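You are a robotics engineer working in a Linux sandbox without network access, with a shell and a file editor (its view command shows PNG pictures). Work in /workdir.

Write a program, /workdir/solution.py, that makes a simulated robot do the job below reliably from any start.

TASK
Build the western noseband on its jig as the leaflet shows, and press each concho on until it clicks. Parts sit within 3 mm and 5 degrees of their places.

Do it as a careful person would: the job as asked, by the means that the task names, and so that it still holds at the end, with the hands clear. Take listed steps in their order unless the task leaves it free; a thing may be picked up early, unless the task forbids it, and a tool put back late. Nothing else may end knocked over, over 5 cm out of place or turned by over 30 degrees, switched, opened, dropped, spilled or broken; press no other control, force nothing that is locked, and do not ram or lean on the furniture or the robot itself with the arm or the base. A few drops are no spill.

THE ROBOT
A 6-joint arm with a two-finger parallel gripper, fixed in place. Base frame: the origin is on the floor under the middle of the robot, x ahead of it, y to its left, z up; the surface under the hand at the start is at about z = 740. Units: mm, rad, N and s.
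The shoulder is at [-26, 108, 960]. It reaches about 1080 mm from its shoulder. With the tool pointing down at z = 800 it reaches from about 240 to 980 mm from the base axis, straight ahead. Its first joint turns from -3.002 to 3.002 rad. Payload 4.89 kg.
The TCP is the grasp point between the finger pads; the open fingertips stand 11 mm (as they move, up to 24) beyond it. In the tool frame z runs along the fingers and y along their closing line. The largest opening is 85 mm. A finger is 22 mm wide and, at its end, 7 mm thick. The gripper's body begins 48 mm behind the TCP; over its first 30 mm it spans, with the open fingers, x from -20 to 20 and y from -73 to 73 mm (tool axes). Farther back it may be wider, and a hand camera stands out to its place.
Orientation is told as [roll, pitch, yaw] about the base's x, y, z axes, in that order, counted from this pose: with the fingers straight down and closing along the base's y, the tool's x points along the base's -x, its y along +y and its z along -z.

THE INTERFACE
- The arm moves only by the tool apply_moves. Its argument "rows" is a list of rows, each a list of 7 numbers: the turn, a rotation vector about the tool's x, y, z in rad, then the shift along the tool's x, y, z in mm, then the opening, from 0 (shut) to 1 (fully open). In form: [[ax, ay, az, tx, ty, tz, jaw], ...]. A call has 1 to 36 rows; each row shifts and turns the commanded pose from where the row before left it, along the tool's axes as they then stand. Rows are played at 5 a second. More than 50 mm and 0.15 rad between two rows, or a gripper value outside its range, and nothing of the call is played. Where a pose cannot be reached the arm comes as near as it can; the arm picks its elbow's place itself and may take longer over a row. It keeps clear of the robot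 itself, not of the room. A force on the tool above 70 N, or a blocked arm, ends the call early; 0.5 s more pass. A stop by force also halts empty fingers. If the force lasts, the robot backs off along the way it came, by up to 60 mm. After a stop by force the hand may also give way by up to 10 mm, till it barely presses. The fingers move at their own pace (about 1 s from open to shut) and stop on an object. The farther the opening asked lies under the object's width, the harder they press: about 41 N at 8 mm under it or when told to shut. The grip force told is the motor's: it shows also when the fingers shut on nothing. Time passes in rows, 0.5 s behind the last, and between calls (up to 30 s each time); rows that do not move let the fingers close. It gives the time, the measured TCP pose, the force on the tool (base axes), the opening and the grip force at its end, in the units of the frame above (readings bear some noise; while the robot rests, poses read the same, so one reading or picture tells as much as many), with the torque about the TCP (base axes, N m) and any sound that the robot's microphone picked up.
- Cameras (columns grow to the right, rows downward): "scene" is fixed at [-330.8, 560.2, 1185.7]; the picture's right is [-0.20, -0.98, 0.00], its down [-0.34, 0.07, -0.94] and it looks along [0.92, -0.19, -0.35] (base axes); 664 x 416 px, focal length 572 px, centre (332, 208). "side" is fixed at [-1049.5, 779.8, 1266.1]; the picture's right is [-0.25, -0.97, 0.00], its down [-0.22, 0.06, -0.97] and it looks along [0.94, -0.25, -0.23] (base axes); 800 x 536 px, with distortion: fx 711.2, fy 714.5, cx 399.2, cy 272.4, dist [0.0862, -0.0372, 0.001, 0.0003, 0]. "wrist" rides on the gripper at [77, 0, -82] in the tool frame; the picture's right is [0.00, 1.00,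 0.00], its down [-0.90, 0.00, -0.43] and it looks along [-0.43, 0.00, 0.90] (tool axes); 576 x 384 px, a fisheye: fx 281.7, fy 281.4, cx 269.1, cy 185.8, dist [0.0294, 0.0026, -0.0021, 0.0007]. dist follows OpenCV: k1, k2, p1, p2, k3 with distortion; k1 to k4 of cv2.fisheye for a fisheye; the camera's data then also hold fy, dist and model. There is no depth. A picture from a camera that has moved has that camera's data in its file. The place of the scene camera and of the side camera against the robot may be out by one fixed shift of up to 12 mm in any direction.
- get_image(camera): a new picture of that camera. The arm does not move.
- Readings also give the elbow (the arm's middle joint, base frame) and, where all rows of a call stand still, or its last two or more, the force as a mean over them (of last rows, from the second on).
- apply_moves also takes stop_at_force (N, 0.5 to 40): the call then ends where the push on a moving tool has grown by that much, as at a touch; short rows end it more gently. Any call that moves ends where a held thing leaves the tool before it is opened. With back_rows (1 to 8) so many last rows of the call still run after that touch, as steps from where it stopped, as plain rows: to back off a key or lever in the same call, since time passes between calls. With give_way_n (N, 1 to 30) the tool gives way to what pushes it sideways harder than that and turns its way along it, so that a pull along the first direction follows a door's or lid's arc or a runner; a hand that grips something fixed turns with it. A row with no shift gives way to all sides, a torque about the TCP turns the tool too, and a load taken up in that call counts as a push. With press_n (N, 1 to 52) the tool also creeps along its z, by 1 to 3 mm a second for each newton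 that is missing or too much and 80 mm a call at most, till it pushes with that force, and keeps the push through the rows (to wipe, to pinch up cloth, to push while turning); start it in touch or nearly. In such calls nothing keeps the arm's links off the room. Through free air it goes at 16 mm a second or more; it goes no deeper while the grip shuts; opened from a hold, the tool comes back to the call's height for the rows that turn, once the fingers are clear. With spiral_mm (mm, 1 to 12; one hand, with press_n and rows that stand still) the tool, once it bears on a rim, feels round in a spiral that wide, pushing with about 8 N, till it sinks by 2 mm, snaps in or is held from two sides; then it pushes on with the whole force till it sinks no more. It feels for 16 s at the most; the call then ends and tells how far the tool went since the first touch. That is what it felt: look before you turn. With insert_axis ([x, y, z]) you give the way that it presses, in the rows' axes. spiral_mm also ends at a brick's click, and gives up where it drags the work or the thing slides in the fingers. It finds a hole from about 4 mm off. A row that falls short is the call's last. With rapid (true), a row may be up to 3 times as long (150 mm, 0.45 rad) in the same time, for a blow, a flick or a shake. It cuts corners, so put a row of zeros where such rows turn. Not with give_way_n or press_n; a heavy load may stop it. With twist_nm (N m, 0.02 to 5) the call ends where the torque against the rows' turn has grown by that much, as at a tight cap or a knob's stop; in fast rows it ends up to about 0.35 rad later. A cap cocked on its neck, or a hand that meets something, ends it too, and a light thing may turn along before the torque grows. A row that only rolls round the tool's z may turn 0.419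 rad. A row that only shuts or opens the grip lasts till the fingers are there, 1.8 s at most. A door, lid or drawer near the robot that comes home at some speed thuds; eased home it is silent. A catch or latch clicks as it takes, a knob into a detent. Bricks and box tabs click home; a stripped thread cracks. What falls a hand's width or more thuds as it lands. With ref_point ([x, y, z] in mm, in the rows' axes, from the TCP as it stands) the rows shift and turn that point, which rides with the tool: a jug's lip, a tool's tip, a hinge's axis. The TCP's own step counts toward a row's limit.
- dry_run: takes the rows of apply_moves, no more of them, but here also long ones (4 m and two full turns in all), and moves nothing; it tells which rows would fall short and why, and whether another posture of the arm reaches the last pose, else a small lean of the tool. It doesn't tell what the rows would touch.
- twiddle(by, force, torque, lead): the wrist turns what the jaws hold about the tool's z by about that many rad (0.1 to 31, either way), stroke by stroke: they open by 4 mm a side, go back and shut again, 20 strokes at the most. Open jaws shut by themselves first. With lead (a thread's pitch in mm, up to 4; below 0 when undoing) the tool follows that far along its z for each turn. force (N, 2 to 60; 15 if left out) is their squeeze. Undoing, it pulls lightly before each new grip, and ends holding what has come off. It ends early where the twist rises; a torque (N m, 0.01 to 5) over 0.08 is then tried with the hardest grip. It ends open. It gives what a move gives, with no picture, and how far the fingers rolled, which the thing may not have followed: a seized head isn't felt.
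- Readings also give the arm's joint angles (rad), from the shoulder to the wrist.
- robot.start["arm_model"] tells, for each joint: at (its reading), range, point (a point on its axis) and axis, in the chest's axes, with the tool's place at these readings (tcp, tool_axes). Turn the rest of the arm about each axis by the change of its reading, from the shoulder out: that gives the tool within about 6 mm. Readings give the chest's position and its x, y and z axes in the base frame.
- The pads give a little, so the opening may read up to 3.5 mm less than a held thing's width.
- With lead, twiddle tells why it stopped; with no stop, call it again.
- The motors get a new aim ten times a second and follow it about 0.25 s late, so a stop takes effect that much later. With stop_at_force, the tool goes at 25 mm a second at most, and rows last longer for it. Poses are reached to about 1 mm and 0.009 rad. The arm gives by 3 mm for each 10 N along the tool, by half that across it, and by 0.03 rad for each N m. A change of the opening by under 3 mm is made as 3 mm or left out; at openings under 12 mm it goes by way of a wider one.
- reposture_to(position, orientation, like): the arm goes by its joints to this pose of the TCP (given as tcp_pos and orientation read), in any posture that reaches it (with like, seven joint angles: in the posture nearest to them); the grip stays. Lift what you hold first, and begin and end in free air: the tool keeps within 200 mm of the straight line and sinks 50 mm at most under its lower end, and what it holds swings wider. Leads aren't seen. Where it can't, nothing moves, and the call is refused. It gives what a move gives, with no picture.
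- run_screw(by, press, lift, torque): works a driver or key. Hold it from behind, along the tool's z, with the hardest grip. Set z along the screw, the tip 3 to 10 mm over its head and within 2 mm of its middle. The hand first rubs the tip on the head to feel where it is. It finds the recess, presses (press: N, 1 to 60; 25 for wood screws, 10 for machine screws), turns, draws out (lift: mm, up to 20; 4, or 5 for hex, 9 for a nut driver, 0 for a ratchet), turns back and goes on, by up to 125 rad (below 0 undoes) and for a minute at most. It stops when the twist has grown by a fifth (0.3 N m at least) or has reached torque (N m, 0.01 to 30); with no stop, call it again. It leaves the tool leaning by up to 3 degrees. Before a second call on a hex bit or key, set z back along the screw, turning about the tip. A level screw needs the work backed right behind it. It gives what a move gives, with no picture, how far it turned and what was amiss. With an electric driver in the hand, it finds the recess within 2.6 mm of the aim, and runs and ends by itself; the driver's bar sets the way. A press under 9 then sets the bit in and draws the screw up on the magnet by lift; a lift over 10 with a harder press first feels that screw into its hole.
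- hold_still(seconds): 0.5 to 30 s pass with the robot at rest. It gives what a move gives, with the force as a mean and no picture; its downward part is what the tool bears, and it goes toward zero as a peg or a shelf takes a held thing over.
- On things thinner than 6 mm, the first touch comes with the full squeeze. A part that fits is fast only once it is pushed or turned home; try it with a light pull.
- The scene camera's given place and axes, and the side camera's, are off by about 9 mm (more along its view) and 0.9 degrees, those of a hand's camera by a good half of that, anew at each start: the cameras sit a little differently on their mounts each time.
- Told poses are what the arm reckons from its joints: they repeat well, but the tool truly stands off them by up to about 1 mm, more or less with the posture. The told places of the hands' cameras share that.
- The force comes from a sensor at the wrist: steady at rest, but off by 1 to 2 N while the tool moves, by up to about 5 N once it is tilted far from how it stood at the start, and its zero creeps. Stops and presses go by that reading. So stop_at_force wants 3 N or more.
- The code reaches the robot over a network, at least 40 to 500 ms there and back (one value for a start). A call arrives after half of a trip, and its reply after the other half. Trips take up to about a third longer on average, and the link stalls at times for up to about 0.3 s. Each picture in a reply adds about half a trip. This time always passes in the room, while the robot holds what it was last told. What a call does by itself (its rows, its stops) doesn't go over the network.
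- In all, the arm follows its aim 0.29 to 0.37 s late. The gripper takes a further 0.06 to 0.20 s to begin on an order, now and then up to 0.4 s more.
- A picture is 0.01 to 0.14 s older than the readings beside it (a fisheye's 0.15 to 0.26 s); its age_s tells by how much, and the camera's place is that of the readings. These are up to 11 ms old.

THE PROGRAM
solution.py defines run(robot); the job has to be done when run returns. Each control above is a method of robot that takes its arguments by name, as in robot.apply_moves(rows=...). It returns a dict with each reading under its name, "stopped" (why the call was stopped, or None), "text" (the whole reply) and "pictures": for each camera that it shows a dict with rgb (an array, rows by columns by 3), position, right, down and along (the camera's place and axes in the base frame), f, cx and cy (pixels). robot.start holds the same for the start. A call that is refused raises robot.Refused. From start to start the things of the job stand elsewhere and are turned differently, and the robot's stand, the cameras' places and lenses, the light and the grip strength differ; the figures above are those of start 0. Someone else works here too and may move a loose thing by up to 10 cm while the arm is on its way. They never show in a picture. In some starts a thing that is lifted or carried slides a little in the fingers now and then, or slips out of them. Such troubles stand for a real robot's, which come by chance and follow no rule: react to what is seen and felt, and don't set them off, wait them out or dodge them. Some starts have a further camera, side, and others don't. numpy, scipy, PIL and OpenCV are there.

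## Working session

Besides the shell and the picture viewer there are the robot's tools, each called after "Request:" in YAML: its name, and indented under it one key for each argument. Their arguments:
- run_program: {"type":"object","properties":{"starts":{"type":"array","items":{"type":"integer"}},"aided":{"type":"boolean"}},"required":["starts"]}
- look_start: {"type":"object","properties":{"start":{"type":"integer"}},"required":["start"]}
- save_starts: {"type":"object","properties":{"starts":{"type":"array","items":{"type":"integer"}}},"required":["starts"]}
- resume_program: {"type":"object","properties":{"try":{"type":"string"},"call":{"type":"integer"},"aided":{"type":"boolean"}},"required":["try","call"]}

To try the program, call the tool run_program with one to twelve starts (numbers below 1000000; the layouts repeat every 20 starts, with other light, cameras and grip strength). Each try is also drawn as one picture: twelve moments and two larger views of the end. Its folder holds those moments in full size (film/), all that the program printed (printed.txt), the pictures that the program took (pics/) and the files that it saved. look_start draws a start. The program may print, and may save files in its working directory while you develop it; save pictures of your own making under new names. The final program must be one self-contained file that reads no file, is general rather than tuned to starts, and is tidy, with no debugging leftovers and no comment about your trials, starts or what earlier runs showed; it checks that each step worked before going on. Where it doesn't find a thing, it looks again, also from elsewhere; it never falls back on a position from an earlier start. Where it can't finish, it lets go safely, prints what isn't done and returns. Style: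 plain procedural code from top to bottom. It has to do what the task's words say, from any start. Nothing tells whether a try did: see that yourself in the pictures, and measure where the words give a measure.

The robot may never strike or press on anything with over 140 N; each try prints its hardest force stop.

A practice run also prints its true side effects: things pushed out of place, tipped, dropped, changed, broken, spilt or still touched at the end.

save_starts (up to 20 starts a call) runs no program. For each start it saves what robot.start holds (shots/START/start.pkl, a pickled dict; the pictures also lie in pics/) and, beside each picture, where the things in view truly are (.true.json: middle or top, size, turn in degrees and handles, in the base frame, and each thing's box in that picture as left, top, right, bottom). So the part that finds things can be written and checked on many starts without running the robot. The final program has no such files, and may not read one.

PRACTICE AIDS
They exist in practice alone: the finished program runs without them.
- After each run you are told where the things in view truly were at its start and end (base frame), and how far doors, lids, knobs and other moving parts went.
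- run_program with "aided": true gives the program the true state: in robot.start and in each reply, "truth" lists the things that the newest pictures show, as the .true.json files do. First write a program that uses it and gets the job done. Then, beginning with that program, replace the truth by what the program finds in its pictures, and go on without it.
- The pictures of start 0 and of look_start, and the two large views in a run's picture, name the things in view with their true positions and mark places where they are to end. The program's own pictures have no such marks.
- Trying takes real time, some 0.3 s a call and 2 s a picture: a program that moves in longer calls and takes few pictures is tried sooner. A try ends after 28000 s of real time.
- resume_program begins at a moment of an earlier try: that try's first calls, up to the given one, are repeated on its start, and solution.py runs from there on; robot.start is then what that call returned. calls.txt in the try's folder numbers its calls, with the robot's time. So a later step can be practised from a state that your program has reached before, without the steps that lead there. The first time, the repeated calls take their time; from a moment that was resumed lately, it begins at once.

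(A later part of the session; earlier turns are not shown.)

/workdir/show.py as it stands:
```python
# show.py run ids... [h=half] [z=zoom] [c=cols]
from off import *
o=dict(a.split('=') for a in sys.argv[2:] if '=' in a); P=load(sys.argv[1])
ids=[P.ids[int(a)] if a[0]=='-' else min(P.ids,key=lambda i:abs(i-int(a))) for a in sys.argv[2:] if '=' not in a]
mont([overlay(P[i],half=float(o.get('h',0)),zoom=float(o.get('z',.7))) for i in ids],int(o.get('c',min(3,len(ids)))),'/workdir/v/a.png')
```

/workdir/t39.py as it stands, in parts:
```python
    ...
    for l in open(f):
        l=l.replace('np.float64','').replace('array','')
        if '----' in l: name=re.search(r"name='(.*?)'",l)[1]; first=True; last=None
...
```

```bash
cd /workdir && python3 show.py 046_start174 384 386 396 406 410 412 z=0.85 c=3; grep -E "^\[(39[0-9]|40[0-5])\]" runs/046_start174/notes.txt | sed 's/np.float64//g; s/  */ /g' | cut -c1-260
```

```text
[392] gripped red rosette [526.51 500.23 792.86] o[-0.033, -0.069, -0.58] F[0.1, 0.4, 8.3] w33.1/32.9 [526.22 499.69 791.44] None
[396] jig [-0.02 0.08 0. ] 0.03 [0.9]
[396] in hand 2 [-0. 0.04 0.71] [-0.81 4.52 6.91] [0.4 0.47 0.73]
[401] ! [526.45 496.29 799.07] o[-0.01, -0.073, 2.316] F[-9.9, -6.3, 12.1] w17.5/20.0 ["stopped in row 5: the force on the tool changed by as much as was asked; the commanded pose now lies on the row's line, as far along as the tool got"]
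[401] felt 11.99 [-9.9, -6.3, 12.1]
[402] ! [525.65 495.09 799.87] o[0.0, -0.077, 2.316] F[-6.9, -6.7, 5.4] w17.3/29.3 ["stopped in row 3: the force on the tool changed by as much as was asked; the commanded pose now lies on the row's line, as far along as the tool got"]
[402] felt 12.79 [-6.9, -6.7, 5.4]
[402] down [-0.95 2.98 -7.76]
[403] MISHAP the part slipped out of the fingers
```

View /workdir/v/a.png

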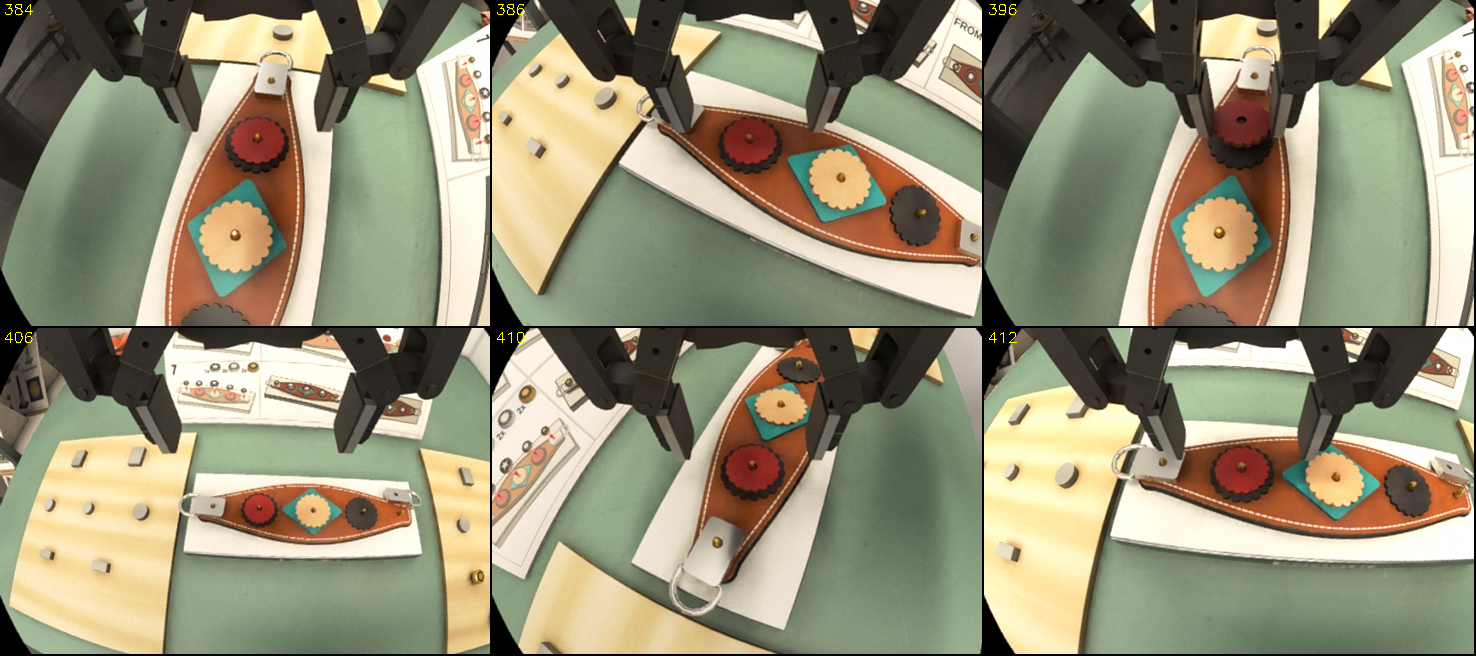

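```bash
cd /workdir && cat > t43.py <<'E'
import glob,re,numpy as np,collections
S=collections.defaultdict(list)
for f in sorted(glob.glob('runs/0[2-9]*/notes.txt')):
    run=f.split('/')[1]
    if int(run[:3])<23: continue
    name=None;prev='';drop=False
    for l in open(f):
        l=l.replace('np.float64','')
        if '----' in l: drop=False
        if 'DROP' in l or 'MISHAP' in l: drop=True
        if 'down [' in l: drop=False
        m=re.search(r'\[(\d+)\] seated\? \[(.*?)\] (\S+) (\S+)',l)
        if m:
            k=re.search(r'(examine|check) ([a-z ]+?) [\(\[]',prev)
            if k and not drop:
                v=np.r_[np.array(m[2].split(),float),float(m[3]),float(m[4])]; n=k[2]
                S[n,k[1]].append(v)
                tw,ln=(2.5,12) if 'concho' in n else (3.5,4)
                if np.hypot(*v[:2])>2.2 or abs(v[2])>(2 if n=='post' else 4.8) or abs(v[3])>tw or v[4]>ln: print(run[:12],m[1],k[1],n,v.round(1))
        prev=l
for k,v in sorted(S.items()):
    v=np.array(v); print(k,len(v),'xy',np.percentile(np.hypot(v[:,0],v[:,1]),[50,99]).round(1),'z',np.percentile(v[:,2],[1,50,99]).round(1),'tw',np.percentile(abs(v[:,3]),[50,95]).round(1),'lean>0',(v[:,4]>0).sum())
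E
python3 t43.py
```

```text
023_start79 327 examine dee clip [-0.1 -0.4  0.9  4.9  0. ]
028_start86 702 examine silver concho [-3.9 -1.5  4.3  6.6 13. ]
029_start87 274 examine tan strap [ 1.6 -1.5 -0.5 -0.   0. ]
029_start87 970 examine dee clip [0.2 0.1 4.4 0.9 8.1]
030_start91 147 examine post [ 0.4 -1.7  1.7  0.  14.5]
031_start102 64 examine post [-2.5 -0.6  1.8  0.  14. ]
031_start104 245 examine black strap [ 0.3 -0.  10.8  0.1 14.8]
031_start104 266 examine black strap [ 0.6 -0.2 10.6 -0.1 15.4]
031_start104 287 examine black strap [ 0.7 -0.2 10.5  0.3 15.1]
031_start104 305 examine black strap [ 0.6  0.  10.6  0.  14.9]
031_start104 326 examine black strap [ 0.6 -0.7 11.4 -0.7 13.2]
031_start104 344 examine black strap [ 0.5 -0.2 10.5  0.  14.7]
031_start104 365 examine black strap [ 0.4 -0.6 10.9  0.1 15.4]
031_start104 385 examine black strap [ 0.7 -0.1 10.6 -0.1 15.3]
031_start104 405 examine black strap [ 0.8  0.2 10.5  0.1 15. ]
031_start104 423 examine black strap [ 0.6 -0.  10.5  0.  15. ]
031_start104 444 examine black strap [ 0.3  0.  10.5  0.1 15.1]
031_start104 465 examine black strap [ 0.5 -0.  10.5 -0.  15.2]
031_start104 483 examine black strap [ 0.6  0.1 10.4  0.1 14.9]
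031_start104 504 examine black strap [ 0.4 -0.4 10.7 -0.1 15.1]
031_start104 525 examine black strap [ 0.4 -1.  10.4  0.  14.8]
031_start104 543 examine black strap [ 0.5 -0.4 10.7  0.3 15.2]
031_start104 561 examine black strap [ 0.4 -0.2 10.5  0.3 14.9]
031_start104 582 examine black strap [ 0.   0.2 10.6  0.2 15.6]
034_start111 56 examine post [ 0.2 -1.1  1.6  0.   8. ]
038_start118 399 examine diamond [ 0.6  0.7  4.8 -1.5  4.1]
038_start118 421 examine diamond [-0.2  0.1  4.9 -0.4  4. ]
038_start118 439 examine diamond [ 1.1  0.4  4.9 -0.1  4. ]
038_start118 460 examine diamond [-0.5  0.3  4.8 -0.2  4.2]
038_start118 478 examine diamond [ 0.6  0.2  5.  -0.3  3.9]
038_start118 499 examine diamond [ 1.1  0.5  4.9 -0.5  4.2]
038_start118 548 examine diamond [1.3 0.8 5.2 0.1 0. ]
038_start118 578 examine diamond [ 0.4  0.2  5.2 -1.3  4.1]
038_start118 600 examine diamond [ 0.6 -0.2  5.3  0.3  0. ]
038_start118 620 examine diamond [ 0.3  1.1  5.2 -1.5  4. ]
038_start118 641 examine diamond [ 0.3  0.4  4.9 -0.8  4.1]
038_start118 662 examine diamond [1.3 0.1 5.  0.5 4. ]
038_start118 683 examine diamond [-0.   0.1  5.1  0.1  3.7]
038_start118 704 examine diamond [-0.2  0.3  5.4 -0.   4. ]
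038_start118 724 examine diamond [ 0.8 -0.4  5.  -0.9  0. ]
038_start118 742 examine diamond [ 1.4  0.6  5.1 -1.4  4.1]
038_start118 764 examine diamond [0.4 0.1 5.1 0.2 0. ]
038_start118 786 examine diamond [ 0.5  0.3  5.4 -1.4  4. ]
038_start118 805 examine diamond [ 1.1  0.1  5.3 -0.1  0. ]
038_start118 825 examine diamond [ 1.  -0.6  5.5 -2.2  4.1]
038_start118 845 examine diamond [0.8 0.  5.1 0.3 0. ]
038_start118 865 examine diamond [ 0.9  0.7  5.2 -1.6  4.2]
038_start118 884 examine diamond [ 0.8  0.2  5.5 -0.2  0. ]
038_start118 901 examine diamond [ 1.3  0.6  5.3 -1.5  4.1]
038_start118 938 examine diamond [ 0.9  1.1  4.9 -1.1  3.9]
038_start118 958 examine diamond [ 0.8  0.6  4.8 -0.7  4.1]
039_start118 344 examine black rosette [ 0.   0.2  0.1 -8.1  0. ]
043_start161 503 examine red rosette [ 0.4  0.6  1.1 -9.4  0. ]
043_start162 565 examine star concho [ 0.4 -0.8  2.2  6.5  0. ]
045_start167 224 examine post [-0.6 -2.9  1.5  0.  14.6]
045_start168 338 examine diamond [-0.5 -0.7  1.8  7.3  0. ]
045_start169 684 check dee clip [ 0.7 -0.8  0.7 -5.4  0. ]
045_start169 688 examine dee clip [ 0.5 -1.   1.3 -4.7  0. ]
045_start169 1017 examine silver concho [ 0.5 -0.   1.8 -2.9  0. ]
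045_start169 1052 check dee clip [-0.6  0.7  0.4  3.6  0. ]
045_start169 1062 check dee clip [-0.6  0.7  0.3  4.   0. ]
045_start169 1113 check dee clip [-0.2  0.8  0.6  3.9  0. ]
046_start174 386 examine red rosette [ 0.  -0.2  1.5  1.5  4.8]
046_start174 463 check dee clip [-0.8 -0.7  0.  -4.2  0. ]
046_start174 467 examine dee clip [-1.1 -0.5  1.2 -4.1  0. ]
('black rosette', 'check') 72 xy [0.6 1.5] z [-0.5 -0.   0.9] tw [0.8 1.8] lean>0 0
('black rosette', 'examine') 98 xy [0.4 1. ] z [-0.2  0.4  1.8] tw [0.9 1.9] lean>0 0
('black strap', 'examine') 75 xy [0.6 1.5] z [-0.3  0.5 11. ] tw [0.1 0.4] lean>0 18
('brass concho', 'examine') 137 xy [0.6 1.3] z [0.4 1.8 2.8] tw [0. 0.] lean>0 0
('dee clip', 'check') 166 xy [0.7 1.8] z [-0.1  0.3  1.3] tw [0.6 2.7] lean>0 0
('dee clip', 'examine') 106 xy [0.6 1.7] z [-0.1  1.   4.3] tw [0.6 3.2] lean>0 1
('diamond', 'check') 36 xy [0.9 1.3] z [0.8 1.3 1.9] tw [0.4 1.5] lean>0 0
('diamond', 'examine') 78 xy [0.7 1.5] z [1.1 1.8 5.5] tw [0.3 1.5] lean>0 19
('natural rosette', 'check') 38 xy [0.6 1.2] z [0.2 0.6 0.9] tw [0.6 1.3] lean>0 0
('natural rosette', 'examine') 47 xy [0.5 1.3] z [0.6 1.1 2.4] tw [0.6 1.3] lean>0 0
('post', 'check') 229 xy [0.3 1.1] z [-0.2  0.1  0.4] tw [0. 0.] lean>0 0
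('post', 'examine') 306 xy [0.4 1.4] z [-0.7  0.   1.5] tw [0. 0.] lean>0 4
('red rosette', 'check') 82 xy [0.8 1.5] z [-0.1  0.3  0.7] tw [0.9 2.2] lean>0 0
('red rosette', 'examine') 93 xy [0.6 1.2] z [0.5 1.1 2. ] tw [0.8 2.4] lean>0 1
('silver concho', 'examine') 145 xy [0.5 1.2] z [0.5 2.  3.2] tw [0.3 1.2] lean>0 1
('star concho', 'examine') 74 xy [0.6 1.1] z [0.6 2.  2.9] tw [0.2 0.7] lean>0 0
('tan strap', 'examine') 57 xy [0.9 2. ] z [-1.2  1.8  3.8] tw [0.1 0.4] lean>0 2
```

```bash
cd /workdir && python3 show.py 046_start179 173 175 187 189 225 227 z=0.85 c=3
```

```text
(no output)
```

View /workdir/v/a.png

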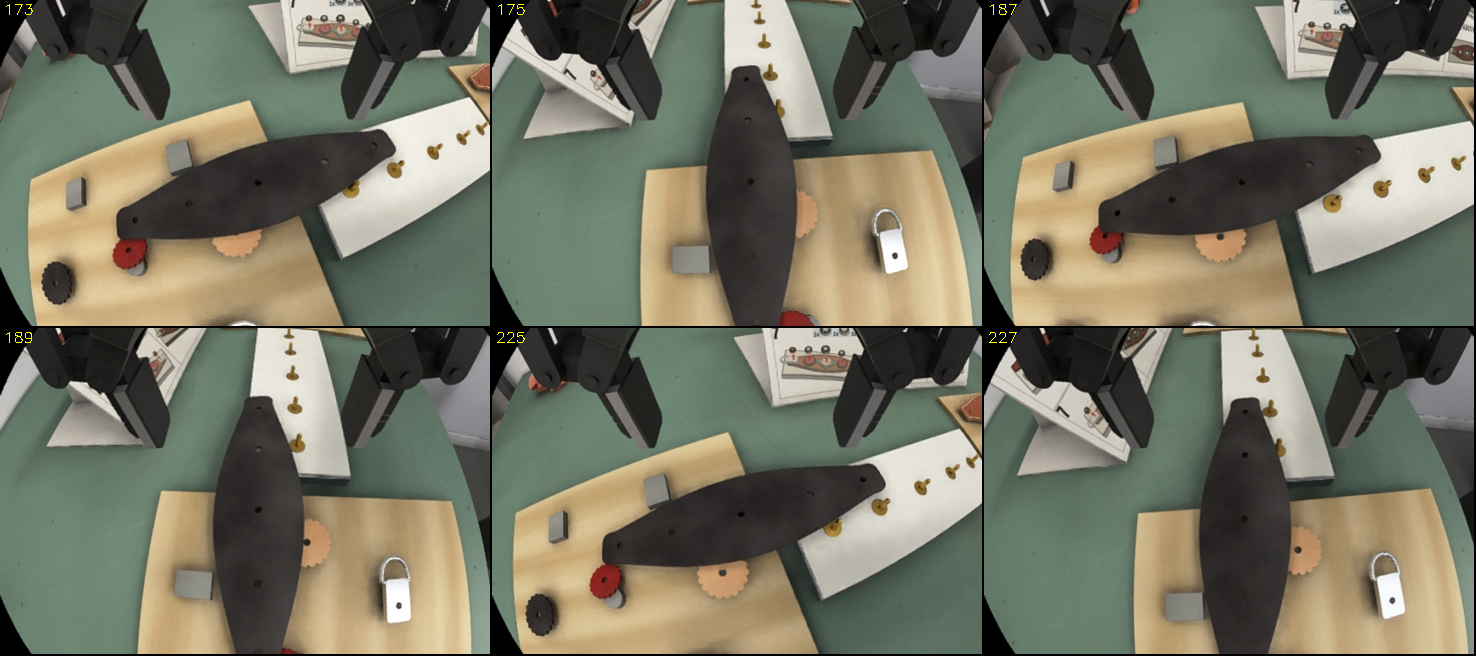

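```bash
cd /workdir && ls && wc -l src/*.py && cat final.sh build.sh && cat src/a_head.py src/c_arm.py
```

```text
__pycache__
build.sh
cal0.pkl
cal1.py
cam.py
dev.py
devhead.py
ds.py
e1.py
e10.py
e11.py
e12.py
e13.py
e14.py
e2.py
e3.py
e4.py
e5.py
e6.py
e7.py
e8.py
e9.py
ed.py
final.sh
lib0.py
lib1.py
mont.py
n.sh
off.py
pics
runs
shots
show.py
slips.py
solution.py
src
src_v1
src_v2
src_v3
start0
stats.py
steps.py
sup.py
sup2.py
sw.py
t1.py
t10.py
t11.py
t12.py
t13.py
t14.py
t15.py
t16.py
t17.py
t18.py
t19.py
t2.py
t20.py
t21.py
t22.py
t23.py
t24.py
t25.py
t26.py
t27.py
t28.py
t29.py
t3.py
t30.py
t31.py
t32.py
t33.py
t34.py
t35.py
t36.py
t37.py
t38.py
t39.py
t4.py
t40.py
t41.py
t42.py
t43.py
t5.py
t6.py
t7.py
t8.py
t9.py
truth.py
v
x1.py
x2.py
x3.py
x4.py
x5.py
x6.json
x6.py
x7.py
xdrop.py
xfull.py
xposts.py
xstrap.py
  102 src/a_head.py
  136 src/b_shapes.py
  116 src/c_arm.py
  321 src/d_vision.py
  373 src/e_find.py
  343 src/f_handle.py
  179 src/g_job.py
 1570 total
#!/bin/bash
# builds the final solution.py from src only, without the dev notes
cd /workdir
cat src/*.py | grep -vE '^\s*(if .*: )?note\(' | python3 -c "import sys; print(sys.stdin.read().rstrip())" > ${1:-solution.py}
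python3 -m py_compile ${1:-solution.py} && grep -nE 'note\(|brief\(|mark\(\)' ${1:-solution.py}; echo final built
#!/bin/bash
# usage: build.sh [experiment file]
cd /workdir
cat src/*.py devhead.py $1 > solution.py && python3 -m py_compile solution.py && echo built
"""Builds the western noseband on its jig, guided by the hand camera and by touch.

Lengths are in mm and angles in rad. A pose is a pair (position, rotation matrix) in the base frame.
A part's own frame has its origin under its hole, x along the noseband and z up.
"""
from collections import namedtuple
from types import SimpleNamespace

import cv2
import numpy as np
from scipy.interpolate import CubicSpline
from scipy.ndimage import label, map_coordinates
from scipy.optimize import least_squares
from scipy.signal import fftconvolve
from scipy.spatial.transform import Rotation

UP = np.array([0.0, 0.0, 1.0])
BENCH_Z = 740.0
BOARD, STAND, JIG_HEIGHT = 9.0, 17.5, 20.0
POCKETS = (-112, -60, 0, 60, 112)
POST_LYING, FALLEN = np.radians(109), np.radians(25)
FULL_OPEN = 85.0

# The leaflet's steps: the part, its place along the jig and the height of its underside over the jig's top.
Step = namedtuple("Step", "name along height")
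STEPS = [Step(name, along, height) for name, places, height in (
    ("post", POCKETS, -3), ("black strap", [0], 0), ("tan strap", [0], 3),
    ("diamond", [0], 6), ("black rosette", [-60, 60], 6),
    ("dee clip", [-112, 112], 6), ("natural rosette", [0], 9), ("red rosette", [-60, 60], 9),
    ("star concho", [0], 12), ("silver concho", [-60, 60], 12), ("brass concho", [-112, 112], 12),
) for along in places]


class Mishap(Exception):
    """Something went wrong that another attempt may put right."""


class Trouble(Exception):
    """The job cannot go on."""


# ---------------------------------------------------------------- geometry

def turn_z(angle):
    return Rotation.from_euler("z", angle).as_matrix()


def wrap(angle, period=2 * np.pi):
    return (angle + period / 2) % period - period / 2


def yaw_of(rot):
    return np.arctan2(rot[1, 0], rot[0, 0])


def flat(angle):
    return np.array([np.cos(angle), np.sin(angle), 0.0])


def compose(pose, inner):
    return pose[0] + pose[1] @ inner[0], pose[1] @ inner[1]


def relative(pose, frame):
    return (pose[0] - frame[0]) @ frame[1], frame[1].T @ pose[1]


def lean_of(rot):
    return np.arccos(np.clip(rot[2, 2], -1, 1))


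def lean_way(rot):
    return np.arctan2(rot[1, 2], rot[0, 2])


def swing(direction):
    """The least rotation that takes the vertical to a direction."""
    axis = np.cross(UP, direction)
    return Rotation.from_rotvec(axis / (np.linalg.norm(axis) + 1e-12) * np.arccos(np.clip(direction[2], -1, 1))).as_matrix()


def tilted(lean, toward):
    return Rotation.from_rotvec(lean * flat(toward + np.pi / 2)).as_matrix()


def twist_of(rot):
    return yaw_of(swing(rot[:, 2]).T @ rot)


def nearest_yaw(yaw, period, wanted):
    return wanted + wrap(yaw - wanted, period) if period else wanted


def apart(one, other):
    return np.linalg.norm(one[:2] - other[:2])


def level_grid(centre, reach, pitch):
    steps = np.arange(-reach, reach, pitch)
    return np.stack(np.broadcast_arrays(centre[0] + steps, centre[1] + steps[:, None], centre[2]), -1)


# ---------------------------------------------------------------- the arm

HAND_DOWN = np.diag([-1.0, 1.0, -1.0])
arm = SimpleNamespace()


def pointing(yaw, pitch=0.0):
    """The tool's axes when it faces along yaw, its camera behind it. Pitch swings the fingers toward the camera."""
    return Rotation.from_euler("yz", [pitch, yaw]).as_matrix() @ HAND_DOWN


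def heading(position):
    return np.arctan2(position[1] - arm.pivot[1], position[0] - arm.pivot[0])


def attitude(position, rot):
    """The tool's lean, as two angles in its own level axes, and its yaw within the range of the wrist."""
    yaw = nearest_yaw(twist_of(rot @ HAND_DOWN), 2 * np.pi, heading(position) - 0.2)
    return np.r_[Rotation.from_matrix(turn_z(-yaw) @ rot @ HAND_DOWN).as_rotvec()[:2], yaw]


def measured():
    rot = Rotation.from_euler("xyz", arm.reading["orientation"]).as_matrix() @ HAND_DOWN
    return np.array(arm.reading["tcp_pos"], float) + arm.bias, rot


def rows_to(position, rot, step):
    start, end = attitude(arm.position, arm.rot), attitude(position, rot)
    count = int(np.ceil(max(np.linalg.norm(position - arm.position) / step, np.linalg.norm(end - start) / 0.13, 1)))
    rows, before = [], arm.rot
    for *lean, yaw in np.linspace(start, end, count + 1)[1:]:
        after = turn_z(yaw) @ Rotation.from_rotvec([*lean, 0]).as_matrix() @ HAND_DOWN
        turn, shift = Rotation.from_matrix(before.T @ after).as_rotvec(), (position - arm.position) / count @ before
        rows.append(np.r_[turn, shift, arm.opening / FULL_OPEN].tolist())
        before = after
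    return rows


def move(position=None, rot=None, opening=None, step=40.0, rest=0, touch=None):
    """Moves in a straight line; what is left out stays as it is. Tells whether a touch of that force ended the move."""
    start = arm.position
    position, rot = start if position is None else position, arm.rot if rot is None else rot
    arm.opening = arm.opening if opening is None else min(opening, FULL_OPEN)
    rows = rows_to(position, rot, step) + rest * [[0.0] * 6 + [arm.opening / FULL_OPEN]]
    for first in range(0, len(rows), 36):
        arm.reading = arm.robot.apply_moves(rows=rows[first:first + 36], **({"stop_at_force": touch} if touch else {}))
        arm.clicked |= any(sound in arm.reading["text"] for sound in ("snap", "click"))
        if arm.reading["stopped"]:
            break
    stopped = arm.reading["stopped"] or ""
    arm.position, arm.rot = position, rot
    if touch and "force" in stopped:
        way = (position - start) / np.linalg.norm(position - start)
        arm.position = start + way * (way @ (measured()[0] - start))
    elif stopped:
        arm.position, arm.rot = measured()
    if arm.load and ("left the tool" in stopped or arm.reading["gripper_width"] < 2):
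        arm.load, arm.lost = [], arm.position
        raise Mishap("the part slipped out of the fingers")
    if "left the tool" in stopped:
        return move(position, rot, opening, step, rest, touch)
    if stopped and not touch:
        raise Mishap("the arm was stopped: " + stopped)
    return bool(stopped)


def feel_down(position, step, force, slack):
    """Sinks toward a place until something is felt. A touch more than slack above it is tried again, a little harder.

    Returns how far above the place the tool stays, or None if it felt nothing.
    """
    for push in (force, force + 2):
        if not move(position, step=step, rest=1, touch=push):
            return None
        short = measured()[0][2] - position[2]
        note("felt", short, arm.reading["force"])
        if short < slack:
            break
    return short


def settle(position, tolerance=0.4, tries=3):
    """Nudges the tool until it reads the wanted place."""
    for _ in range(tries):
        miss = position - measured()[0]
        if np.linalg.norm(miss * [1, 1, 0.5]) < tolerance:
            return
        arm.position = position - 0.8 * miss
        move(position, rest=1)


def reachable(position, rot):
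    return "fall short" not in arm.robot.dry_run(rows=rows_to(position, rot, 100.0))["text"]


def look():
    """A picture from the hand camera. Its pose also shows whether the arm fell short of where it was sent."""
    data = arm.robot.get_image(camera="wrist")["pictures"]["wrist"]
    pic = read_picture(data, arm.reading["gripper_width"], arm.load)
    position, rot = tool_pose(pic)
    arm.bias = arm.bias + 0.3 * (position - measured()[0])
    shift, turn = position - arm.position, Rotation.from_matrix(rot @ arm.rot.T)
    share = 1.0 if np.linalg.norm(shift) > 4.5 or turn.magnitude() > 0.018 else 0.15
    if share == 1: note("resync", shift, turn.magnitude() * 1000)
    arm.position, arm.rot = arm.position + share * shift, Rotation.from_rotvec(share * turn.as_rotvec()).as_matrix() @ arm.rot
    return pic


def wake(robot):
    arm.robot, arm.reading, arm.bias = robot, robot.start, np.zeros(3)
    arm.pivot = np.array(robot.start["arm_model"]["point"][0][:2])
    arm.position, arm.rot = measured()
    arm.opening, arm.load, arm.lost, arm.clicked = FULL_OPEN, [], None, False
    eye.error, eye.cast = np.zeros(6), None
```

```bash
cd /workdir && cat src/f_handle.py
```

```text
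# ---------------------------------------------------------------- picking and placing

# Other ways to try when a grip is blocked: a turn for a round part, a shift along the part for the rest.
GRIP_VARIANTS = ((0, 0), (-1.5, 9), (0.8, -9), (-0.8, 17), (0.4, -17), (-1.15, 0))
# From this distance on, the arm can hardly point straight down.
FAR = 905.0


def grip_yaw(step, pose, variant=0):
    """The tool's yaw for picking a part that suits both the place where it lies and the place where it goes."""
    shape, here, yaw, seat = PARTS[step.name], heading(pose[0]), twist_of(pose[1]), seat_of(step)
    if shape.across is None:
        wanted = lean_way(pose[1]) + np.pi if lean_of(pose[1]) > (0.3 if step.name == "post" else 0.14) else here
        return nearest_yaw(yaw + shape.period / 2, shape.period, wanted + GRIP_VARIANTS[variant][0])
    turn = wrap(yaw_of(seat[1]) - yaw, shape.period)
    options = [yaw + (-1) ** variant * shape.across + side for side in (np.pi / 2, -np.pi / 2)]
    return min(options, key=lambda option: wrap(option - here) ** 2 + 2 * wrap(option + turn - heading(seat[0])) ** 2)


def square_to(pose, yaw, most_roll):
    """The tool's axes along a yaw, as square to a leaning part as the bench leaves room for."""
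    limit = np.sin([FALLEN, most_roll])
    lean = np.clip(pose[1][:, 2] @ turn_z(yaw)[:, :2], -limit, limit)
    return turn_z(yaw) @ swing(np.r_[lean, np.sqrt(1 - lean @ lean)]) @ HAND_DOWN


def grip_on(step, pose, variant):
    """Where the fingertips go for one way of gripping a part, and the tool's axes."""
    shape, rot = PARTS[step.name], square_to(pose, grip_yaw(step, pose, variant), 0.27)
    if step.name == "post":
        return pose[0] + 8 * pose[1][:, 2] - 5 * rot[:, 0], rot
    shift = 0 if shape.across is None else GRIP_VARIANTS[variant][1] * min(1, shape.size / 100)
    return pose[0] + pose[1] @ [shape.grip_x, 0, 1.5 if "concho" in step.name else -2.3] + shift * rot[:, 0], rot


def in_the_way(tips, rot, width):
    """How many points of the jig, and of what is built on it, the open fingers would meet."""
    points = np.vstack([body_of("jig", job.jig)] + [body_of(step.name, seat_of(step)) for step in job.done])
    along, across, depth = ((points - tips) @ rot).T
    return np.sum((abs(along) < 13) & (abs(abs(across) - width / 2 - 7) < 9) & (depth < -3.8))


def within_reach(tips, rot):
    """The tool's axes, pitched no more than the arm needs to get its fingertips to a place."""
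    if apart(tips, arm.pivot) < FAR - 35:
        return rot
    outward = flat(heading(tips))
    for pitch in np.sign(rot[:, 0] @ outward) * np.radians([0, 4, 8, 12, 16, 20, 25, 30, 35]):
        pitched = rot @ Rotation.from_euler("y", pitch).as_matrix()
        if reachable(tips + 4 * outward + 50 * UP, pitched):
            return pitched
    raise Mishap("the part lies too far off for this grip")


def outline_in_hand(name, grip):
    """Points round a held part in the tool's frame, to keep it out of the search for other things."""
    shape = PARTS[name]
    outline = cv2.convexHull(shape.outline.astype(np.float32))[:, 0]
    outline = outline[::max(1, len(outline) // 24)]
    outline = outline + 2 * np.sign(outline)
    return np.vstack([grip[0] + np.c_[outline, np.full(len(outline), z)] @ grip[1].T for z in (-1, shape.height + 1)])


def grasp(name, pose, tips, rot, margin, deeper=0.0, slack=3.5, span=None):
    """Shuts the fingers with their tips at a place and lifts. Returns the part's pose in the tool's frame.

    The tips go so much deeper if nothing stops them, and may be stopped short by slack.
    With span, the part's extent between the fingers, it may turn in them as they shut.
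    """
    width, give = (span, 8 if "strap" in name else span - 2.5) if span else (PARTS[name].width, 3.5)
    place = tips - finger_reach(width) * rot[:, 2]
    above = place - (18.5 + slack) * rot[:, 2]
    travel(np.r_[above[:2], max(above[2], job.bench + 70)], rot, width + 2 * margin, rest=0)
    if feel_down(above, 20, 4, 0) is not None:
        raise Mishap("something is in the way of the fingers")
    settle(above, 0.8, 1)
    short = feel_down(place - deeper * UP, 5, 4, deeper + slack)
    if short is None:
        settle(place - deeper * UP, 0.6, 2)
    elif short > deeper + slack:
        raise Mishap("something is in the way of the fingers")
    elif deeper:
        move(arm.position + 0.5 * UP, rest=1)
    move(opening=width - give - 6 if width - give > 18 else 0)
    note("gripped", name, brief(), place, short)
    if not -give < arm.reading["gripper_width"] - width < 2.5:
        release(margin)
        raise Mishap("the fingers missed the part")
    grip = relative(pose, measured())
    grip[0][1] -= (grip[0] + grip[1] @ [PARTS[name].grip_x, 0, 10 * (name == "post")])[1]
    arm.load, arm.origin = [outline_in_hand(name, grip)], (arm.position, arm.rot)
    move(arm.position + 14 * UP, opening=0, step=7)
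    return grip


def pick(step, pose):
    """Takes a part that lies about level."""
    variants = np.roll(np.arange(len(GRIP_VARIANTS)), -job.blocked)
    ways = [grip_on(step, pose, variant) for variant in variants]
    tips, rot = min(ways, key=lambda way: in_the_way(*way, PARTS[step.name].width) + round(10 * abs(way[1][2, 1])))
    rot = within_reach(tips, rot)
    if step.name == "post":
        tips[2] = max(tips[2], job.bench + BOARD + 1.5)
        return grasp(step.name, pose, tips, rot, 9)
    return grasp(step.name, pose, tips, rot, 7, deeper=0 if on_stand(step.name, pose) else 7 if "strap" in step.name else 2)


def pick_fallen_post(pose):
    """Takes a post by its shank, clear of the flange, with its tip toward the camera."""
    position, axis, ahead = pose[0], pose[1][:, 2], flat(lean_way(pose[1]))
    flange = FLANGE @ pose[1].T
    lowest = min(flange[:, 2].min(), 20 * axis[2] - 0.7)
    level = max(min(7 * axis[2], 16 * axis[2]) - 2.5, lowest)
    edge = (flange[flange[:, 2] > level - 2] @ ahead).max(initial=-20) + 1.5
    tips = position + level * UP + max(edge + 11, 12 * axis @ ahead) * ahead
    return grasp("post", pose, tips, pointing(lean_way(pose[1]) + np.pi), 5, deeper=4 * (level == lowest))


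def pick_fallen_concho(name, pose):
    """Takes a concho across its rim, with its face toward the camera as far as the bench allows."""
    middle = pose[0] + 2.75 * pose[1][:, 2]
    ground = (pose[0] + solids_of(name)[0][0] @ pose[1].T)[:, 2].min()
    if lean_of(pose[1]) < np.radians(160):
        tips = np.r_[middle[:2], max(middle[2] - 4, ground + 1)]
        return grasp(name, pose, tips, pointing(lean_way(pose[1]) + np.pi), 6)
    yaw = heading(middle) + GRIP_VARIANTS[job.blocked % len(GRIP_VARIANTS)][0]
    tips = np.r_[middle[:2], ground + 5.5] + 6.5 * flat(yaw)
    return grasp(name, pose, tips, pointing(yaw, np.radians(-30)), 6, deeper=4)


def release(margin):
    arm.load = []
    move(opening=arm.reading["gripper_width"] + 2 * margin, rest=1)


def carry(position, rot):
    """Lifts the held part till its lowest point is as high as it will be on arrival, then takes it there."""
    dip = max(0, (arm.load[0] @ rot[2]).min() - (arm.load[0] @ arm.rot[2]).min())
    move(np.r_[arm.position[:2], max(position[2] + dip, arm.position[2])], step=15)
    move(position, rot, step=22, rest=2)


def put_back():
    """Sets the held part down where it was taken from."""
    position, rot = arm.origin
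    carry(np.r_[position[:2], max(arm.position[2], job.bench + 75)], rot)
    feel_down(position - 10 * UP, 5, 4, 14)
    release(6)


def set_aside(grip, pitch):
    """Sets the held part down in the clear, with the hand pitched that far. Returns about where it lies."""
    yaw = heading(job.spot) + LOW_YAW * (pitch > 0)
    carry(job.spot + (50 + finger_reach(0)) * UP, pointing(yaw))
    rot = pointing(yaw, pitch)
    place = job.spot - rot @ grip[0] * [1, 1, 0] - (arm.load[0] @ rot[2]).min() * UP
    move(place + 25 * UP, rot, step=10, rest=1)
    feel_down(place - 15 * UP, 3, 4, 21)
    note("stand", measured()[0] - place, arm.reading["force"])
    release(6 if arm.reading["gripper_width"] < 10 else 3)
    move(arm.position - 20 * rot[:, 2] + 25 * UP, step=10)
    move(np.r_[arm.position[:2], job.bench + 85], pointing(yaw + 0.8))
    return job.spot, np.eye(3)


def turn_up(step, pose):
    """Takes a part that has fallen over, turns it toward upright and sets it down. Returns about where it lies."""
    job.spot = clear_spot() if job.spot is None else job.spot
    if step.name == "post":
        grip = pick_fallen_post(pose)
    else:
        grip = pick_fallen_concho(step.name, pose) if "concho" in step.name else pick(step, pose)
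    face = grip[1][:, 2]
    return set_aside(grip, np.clip(nearest_yaw(np.arctan2(face[0], -face[2]), 2 * np.pi, 1.0) - 0.3, 0, np.radians(68)))


def clutter(pics, points):
    """How much of the time the pictures show something other than bare ground at some points on the bench or a board."""
    colour = "bench" if points[0, 2] < job.bench + BOARD / 2 else "ground"
    bare, shown = np.array([[sample(image, project(pic, points)[None]) for image in (colour_map(pic, colour), clear_view(pic))]
                            for pic in pics]).swapaxes(0, 1)
    return 1 - (bare * shown).sum() / max(shown.sum(), 1)


def look_all_round(step, pose):
    height = 90 + PARTS[step.name].size
    return [look_at(pose[0], heading(pose[0]) + turn, height, FULL_OPEN) for turn in (-2.2, -0.7, 0.7, 2.2)]


def hindrance(pics, lowest, tips, rot, span):
    """How badly a grip on a part suits: by what stands where the open fingers come down, and by its distance."""
    finger = np.array([[x, y + span / 2, 0] for x in np.arange(-12, 13, 2) for y in np.arange(3, 15, 2)])
    feet = tips + np.vstack([finger, -finger]) @ rot.T
    feet[:, 2] = job.bench + (BOARD if lowest > job.bench + BOARD - 2.5 else 0)
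    crowding = 40 * clutter(pics, feet) if lowest < job.bench + JIG_HEIGHT - 3 else 0
    return crowding + in_the_way(tips, rot, span) + max(0, apart(tips, arm.pivot) - FAR) / 2 + span / 20


def pull_clear(step, pose):
    """Moves a small part that lies too close to something else for its usual grip. Returns about where it lies."""
    pics, body, middle = look_all_round(step, pose), body_of(step.name, pose), pose[0] + 3 * pose[1][:, 2]
    lowest = body[:, 2].min()
    middle[2] = max(job.bench + (BOARD if lowest > job.bench + BOARD - 2.5 else 0), lowest - 2.3)
    ways = []
    for rot in map(pointing, heading(middle) + np.radians(np.arange(-90, 90, 10))):
        along, across, depth = ((body - middle) @ rot).T
        span, askew = np.ptp(across), 12 * abs(pose[1][:, 2] @ rot[:, 1]) * ("rosette" in step.name)
        for shift in (0, 4, -4, 7.5, -7.5):
            tips = middle + rot @ [shift, (across.min() + across.max()) / 2, 0]
            slack = max(3.5, -depth[abs(along - shift) < 11].min() - 5)
            ways.append((hindrance(pics, lowest, tips, rot, span) + askew + abs(shift) / 3.75, tips, rot, slack, span))
    _, tips, rot, slack, span = sorted(ways, key=lambda way: way[0])[job.blocked // 3 * 5 % len(ways)]
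    note("roomy", _, round(np.degrees(yaw_of(rot @ HAND_DOWN))), slack, span)
    job.spot = clear_spot() if job.spot is None else job.spot
    grip = grasp(step.name, pose, tips, within_reach(tips, rot), 4, 3, slack, span)
    job.blocked += 1
    return set_aside(grip, 0)


def drag_strap(step, pose):
    """Takes a strap where it is narrow and drags it sideways into the clear. Returns about where it lies."""
    pics, outline, lowest = look_all_round(step, pose), PARTS[step.name].outline, body_of(step.name, pose)[:, 2].min()
    yaw = nearest_yaw(twist_of(pose[1]), np.pi, heading(pose[0]))
    rot, ways = square_to(pose, yaw, FALLEN), []
    for shift in (80, -80, 100, -100, 122, -122):
        tips, span = pose[0] + pose[1] @ [shift, 0, -2.3], 2 * outline[abs(outline[:, 0] - shift) < 13, 1].max()
        ways.append((hindrance(pics, lowest, tips, rot, span) + abs(shift) / 30, tips, span))
    _, tips, span = sorted(ways, key=lambda way: way[0])[job.blocked * 2 // 3 % len(ways)]
    line = np.r_[pose[0][:2], job.bench] + np.arange(-60, 61, 3)[:, None] * flat(yaw)

    def crowding(far, side):
        band = lambda start: np.vstack([line + across * side for across in range(start, far + 51, 5)])
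        too_far = apart(pose[0] + far * side, arm.pivot) > FAR
        return clutter(pics, band(45)) + 6 * over_jig(band(far - 50)).mean() + 2 * too_far + far / 300

    far, side = min(((far, flat(yaw + turn)) for far in (35, 60) for turn in (np.pi / 2, -np.pi / 2)),
                    key=lambda way: crowding(*way))
    note("drag", [round(w[0], 1) for w in ways], span, far * side)
    grasp(step.name, pose, tips, within_reach(tips, rot), 4, 3, 5, span)
    job.blocked += 1
    move(arm.position + far * side, step=7)
    feel_down(arm.position - 25 * UP, 5, 4, 25)
    release(4)
    return pose[0] + 0.8 * far * side, turn_z(twist_of(pose[1]))


def lies_awkwardly(step, pose):
    """Whether a part leans too much for its usual grip. A strap with one edge on the ground does so early."""
    rolled = "strap" in step.name and abs(pose[1][2, 1]) > 0.14 and not over_jig(pose[0], -22)
    return lean_of(pose[1]) > FALLEN or (rolled and job.blocked % 3 == 0)


def tool_at(pose, grip, period, wanted):
    """The tool's pose that gives a held part a pose, as near a wanted yaw as the part's symmetry allows."""
    rot = pose[1] @ grip[1].T
    yaw = twist_of(rot @ HAND_DOWN)
    rot = turn_z(nearest_yaw(yaw, period, wanted) - yaw) @ rot
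    return pose[0] - rot @ grip[0], rot


def tool_for(step, grip):
    """The tool's pose that puts a held part on its seat, at the handiest yaw."""
    position, rot = seat_of(step)
    wanted = heading(position) if step.name == "post" else nearest_yaw(yaw_of(rot), np.pi, heading(position))
    if "strap" in step.name:
        wanted = 0.75 * attitude(arm.position, arm.rot)[2] + 0.25 * heading(position)
    return tool_at((position, rot), grip, PARTS[step.name].period, wanted)


def check_grip(name, pic, grip):
    """Measures how a part sits in the fingers now; a slide or a pivot is believed only where it fits clearly better."""
    tool, turn = tool_pose(pic), 0.04 if PARTS[name].period else 0
    spreads = [1, 0.3, 0.6, 0.005, 0.015, turn], [4.5, 0.4, 4, 0.005, 0.015, turn], [4.5, 0.4, 4, 0.02, 0.15, 2 * turn]
    fits = [fit_pose([pic], edges_of(name), compose(tool, grip), spread, tool[1], past_load=False) for spread in spreads]
    best = np.argmax([support[0] - doubt for (_, support), doubt in zip(fits, (0, 0.12, 0.2))])
    new = relative(fits[best][0], tool)
    note("in hand", best, new[0] - grip[0], np.degrees(Rotation.from_matrix(new[1] @ grip[1].T).as_rotvec()), np.array([f[1][0] for f in fits]))
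    if fits[best][1][0] < 0.3 or new[0][2] < grip[0][2] - 4 or lean_of(new[1] @ grip[1].T) > FALLEN:
        raise Mishap("the part has slid too far in the fingers")
    return new


def hover_over(step, grip):
    """Carries a part to just above its seat and makes sure of the jig and of the grip. Returns the grip."""
    goal, rot = tool_for(step, grip)
    over = goal + (27 - step.height) * UP
    if "strap" in step.name and apart(over, arm.position) > 20:
        unturned = turn_z(attitude(arm.position, arm.rot)[2] - attitude(over, rot)[2]) @ rot
        carry(over - 60 * flat(heading(over)), unturned)
        move(rot=rot)
    carry(over, rot)
    pic = look()
    if not jig_is_still(pic):
        raise Mishap("the jig was moved")
    return check_grip(step.name, pic, grip)


def lower_onto(step, goal, rot, offsets):
    """Lowers a held part into its pocket or over its post, at each offset in turn. Tells whether it got there."""
    entry = 5.5 if step.name == "post" else 19.5 - step.height
    enough = 2.0 if step.name == "post" else max(3.6, 14 - step.height)
    for along, across in offsets:
        aim = goal + rot @ [along, across, 0]
        move(aim + entry * UP, rot, step=10, rest=1)
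        settle(aim + entry * UP)
        short = feel_down(aim - 5 * UP, 4, 7, 5 + min(enough, 4.5))
        note("down", (measured()[0] - goal) @ rot)
        if short is None or short < 5 + enough:
            return True
    return False


def place(step, grip):
    """Brings a held part to its seat and lets go of it there."""
    for offsets in ([(0, 0)], [(0, 0), (1.5, 0), (-1.5, 0)], [(0, 1.3), (0, -1.3), (3, 0), (-3, 0)]):
        if lower_onto(step, *tool_for(step, hover_over(step, grip)), offsets):
            release(7)
            return
    raise Mishap("the part does not go onto its seat")


def press_home(seat):
    """Presses a concho that sits on its post with the shut fingers, till it clicks or is all the way down."""
    home = seat[0] + (PARTS["star concho"].height + finger_reach(0)) * UP
    travel(home + 25 * UP, pointing(heading(home)), opening=0)
    move(home + 9 * UP, step=10, rest=1)
    settle(home + 9 * UP, 0.6, 2)
    for force in (20, 35):
        if not arm.clicked:
            move(home - 16 * UP, step=4, touch=force)
            note("press home", force, measured()[0] - home, arm.clicked)
    arm.clicked |= measured()[0][2] < home[2] + 0.8


def is_seated(step, pose):
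    shift, turn = relative(pose, seat_of(step))
    twist = wrap(twist_of(turn), PARTS[step.name].period) if PARTS[step.name].period else 0
    most_twist, most_lean = np.radians((2.5, 12) if "concho" in step.name else (3.5, 4))
    if np.hypot(*shift[:2]) < 9: note("seated?", shift, np.degrees(twist), np.degrees(lean_of(turn)))
    return (np.hypot(*shift[:2]) < 2.2 and abs(shift[2]) < (2 if step.name == "post" else 4.8)
            and abs(twist) < most_twist and lean_of(turn) < most_lean)
```

```bash
cd /workdir && cat src/g_job.py
```

```text
# ---------------------------------------------------------------- the job

def look_again(step, expected):
    yaw = attitude(arm.position, arm.rot)[2]
    return examine(step.name, expected, (yaw, beside(yaw, expected[0])))


def look_across_jig(along, height):
    position, rot = job.jig
    across = nearest_yaw(yaw_of(rot) + np.pi / 2, np.pi, heading(position))
    return look_at(position + along * rot[:, 0] + 10 * flat(across), across, height, FULL_OPEN)


def posts_show():
    """Whether every post stands out against the black strap."""
    pic = look_across_jig(0, 110)
    shanks = np.array([seat_of(step)[0] + np.arange(10, 18)[:, None] * UP for step in STEPS if step.name == "post"])
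    note("posts", sample(colour_map(pic, "black") * clear_view(pic), project(pic, shanks)).mean(1))
    return sample(colour_map(pic, "black") * clear_view(pic), project(pic, shanks)).mean(1).max() < 0.55


def fit_part(step, again=False):
    """Carries out one step of the leaflet; again, if its part has been on its seat before.

    Returns False if the black strap had to go back to where it was found, as something is wrong with the posts.
    """
    job.step, job.blocked, job.spot, job.strictness, arm.clicked = step, 0, None, 1.0, False
    pose, near = (look_again(step, seat_of(step)), seat_of(step)[0]) if again else (None, None)
    concho, on_loose_posts, misfits = "concho" in step.name, step.name == "black strap", 0
    for attempt in range(30):
        job.upset = again or attempt > 0
        try:
            if arm.load:
                misfits += 1
                put_back()
                find_jig_again()
            pose = pose or find(step, near)
            home, near, seat = job.homes.setdefault(step, pose), pose[0], seat_of(step)
            seated = is_seated(step, pose)
            if concho and arm.clicked and apart(near, seat[0]) < 3:
                return True
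            if seated and concho:
                press_home(seat)
                pose = look_again(step, seat)
            elif seated and (not on_loose_posts or posts_show()):
                return True
            elif job.blocked % 3 == 2 or lies_awkwardly(step, pose):
                rearrange = drag_strap if "strap" in step.name else pull_clear if job.blocked % 3 == 2 else turn_up
                expected = rearrange(step, pose)
                near, pose = expected[0], look_again(step, expected)
            elif on_loose_posts and (seated or misfits >= 2):
                arm.origin = tool_at(home, pick(step, pose), np.pi, heading(home[0]))
                put_back()
                job.leads[step.name] = [home]
                return False
            else:
                place(step, pick(step, pose))
                near, pose, misfits = seat[0], look_again(step, seat), misfits + 1
        except Mishap as mishap:
            print(f"{step.name}: {mishap}")
            note("MISHAP", mishap)
            pose, job.shaken = None, True
            if arm.lost is not None:
                near, arm.lost = arm.lost, None
                move(opening=PARTS[step.name].width + 14, rest=1)
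            elif not arm.load:
                job.blocked += 1
    raise Trouble(f"the {step.name} could not be fitted")


def doubtful_parts():
    """Looks over the jig. Returns the steps whose parts lie loose and uppermost but do not plainly show on their seats."""
    for _ in range(2):
        pics = [look_across_jig(along, 100) for along in (-75, 0, 75)]
        if jig_is_still(pics[1]):
            break
        find_jig_again()
    doubtful = []
    uppermost = {step.along: step for step in sorted(job.done, key=STEPS.index)}
    for step in (step for step in uppermost.values() if "concho" not in step.name):
        pic, turn = pics[1 + np.sign(step.along)], 0.08 if PARTS[step.name].period else 0
        pose, support = fit_pose([pic], edges_of(step.name), seat_of(step), [0.7, 0.7, 0.7, 0, 0, turn])
        note("check", step.name, support, colour_share(pic, step.name, pose))
        if support[0] < 0.35 or colour_share(pic, step.name, pose) < 0.4 or not is_seated(step, pose):
            doubtful.append(step)
    return doubtful


def check_layer():
    """Fits again what has moved since it was placed, before the next layer covers it."""
    for _ in range(2):
        doubtful = doubtful_parts()
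        if not doubtful:
            job.shaken = False
            return
        job.done = [step for step in job.done if step not in doubtful]
        for step in doubtful:
            note("----", step)
            fit_part(step, again=True)
            job.done.append(step)


def stray_on_jig():
    """A small piece of leather that a falling strap has flung onto the jig, as (step, pose), or None."""
    light = {step.name: step for step in STEPS if "rosette" in step.name or step.name == "diamond"}.values()
    pic = look_across_jig(0, 130)
    hits = [(score, step, rough) for step in light for surround in ("other", "anything")
            for score, rough in spot(step.name, [pic], job.jig[0] + 7 * UP, 150, surround) if over_jig(rough[0], -8)]
    score, step, rough = max(hits, key=lambda hit: hit[0], default=(0, None, None))
    note("stray?", score, step)
    pose = score > 0.62 and look_again(step, rough)
    return (step, pose) if pose else None


def clear_jig():
    """Takes stray parts off the jig. Tells whether there were none."""
    for attempt in range(6):
        stray = stray_on_jig()
        if not stray:
            return attempt == 0
        job.step, job.blocked, job.spot = stray[0], attempt, None
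        try:
            turn_up(*stray)
        except Mishap as mishap:
            print(f"{stray[0].name}: {mishap}")
            arm.lost = None
            if arm.load:
                put_back()
    raise Trouble("a stray part stays on the jig")


def fit_strap(step):
    """Fits a strap, with the posts standing and nothing else on the jig."""
    fitted = False
    for _ in range(5):
        if step.name == "black strap" and not fitted:
            clear_jig()
            check_layer()
        fitted = fit_part(step, again=fitted)
        if fitted and clear_jig():
            return
    raise Trouble(f"the {step.name} does not go onto the posts")


def build():
    for step in STEPS:
        if step.name in ("natural rosette", "star concho") or ("concho" in step.name and job.shaken):
            check_layer()
        note("----", step); mark()
        if "strap" in step.name:
            fit_strap(step)
        else:
            fit_part(step)
        job.done.append(step)


def withdraw():
    """Sets down whatever is still held and lifts the hand clear."""
    for _ in range(3):
        try:
            if arm.load:
                put_back()
            travel(np.r_[arm.position[:2], job.bench + 200])
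            return
        except (Mishap, arm.robot.Refused) as trouble:
            print(f"While withdrawing: {trouble}")


def run(robot):
    wake(robot)
    job.bench, job.done, job.emptied, job.homes = BENCH_Z, [], [], {}
    job.upset = job.shaken = False
    try:
        survey()
        build()
        print("The noseband is complete.")
    except (Trouble, Mishap, robot.Refused) as trouble:
        print(f"Stopped: {trouble}. Not done:", ", ".join(step.name for step in STEPS if step not in job.done))
    withdraw()
```

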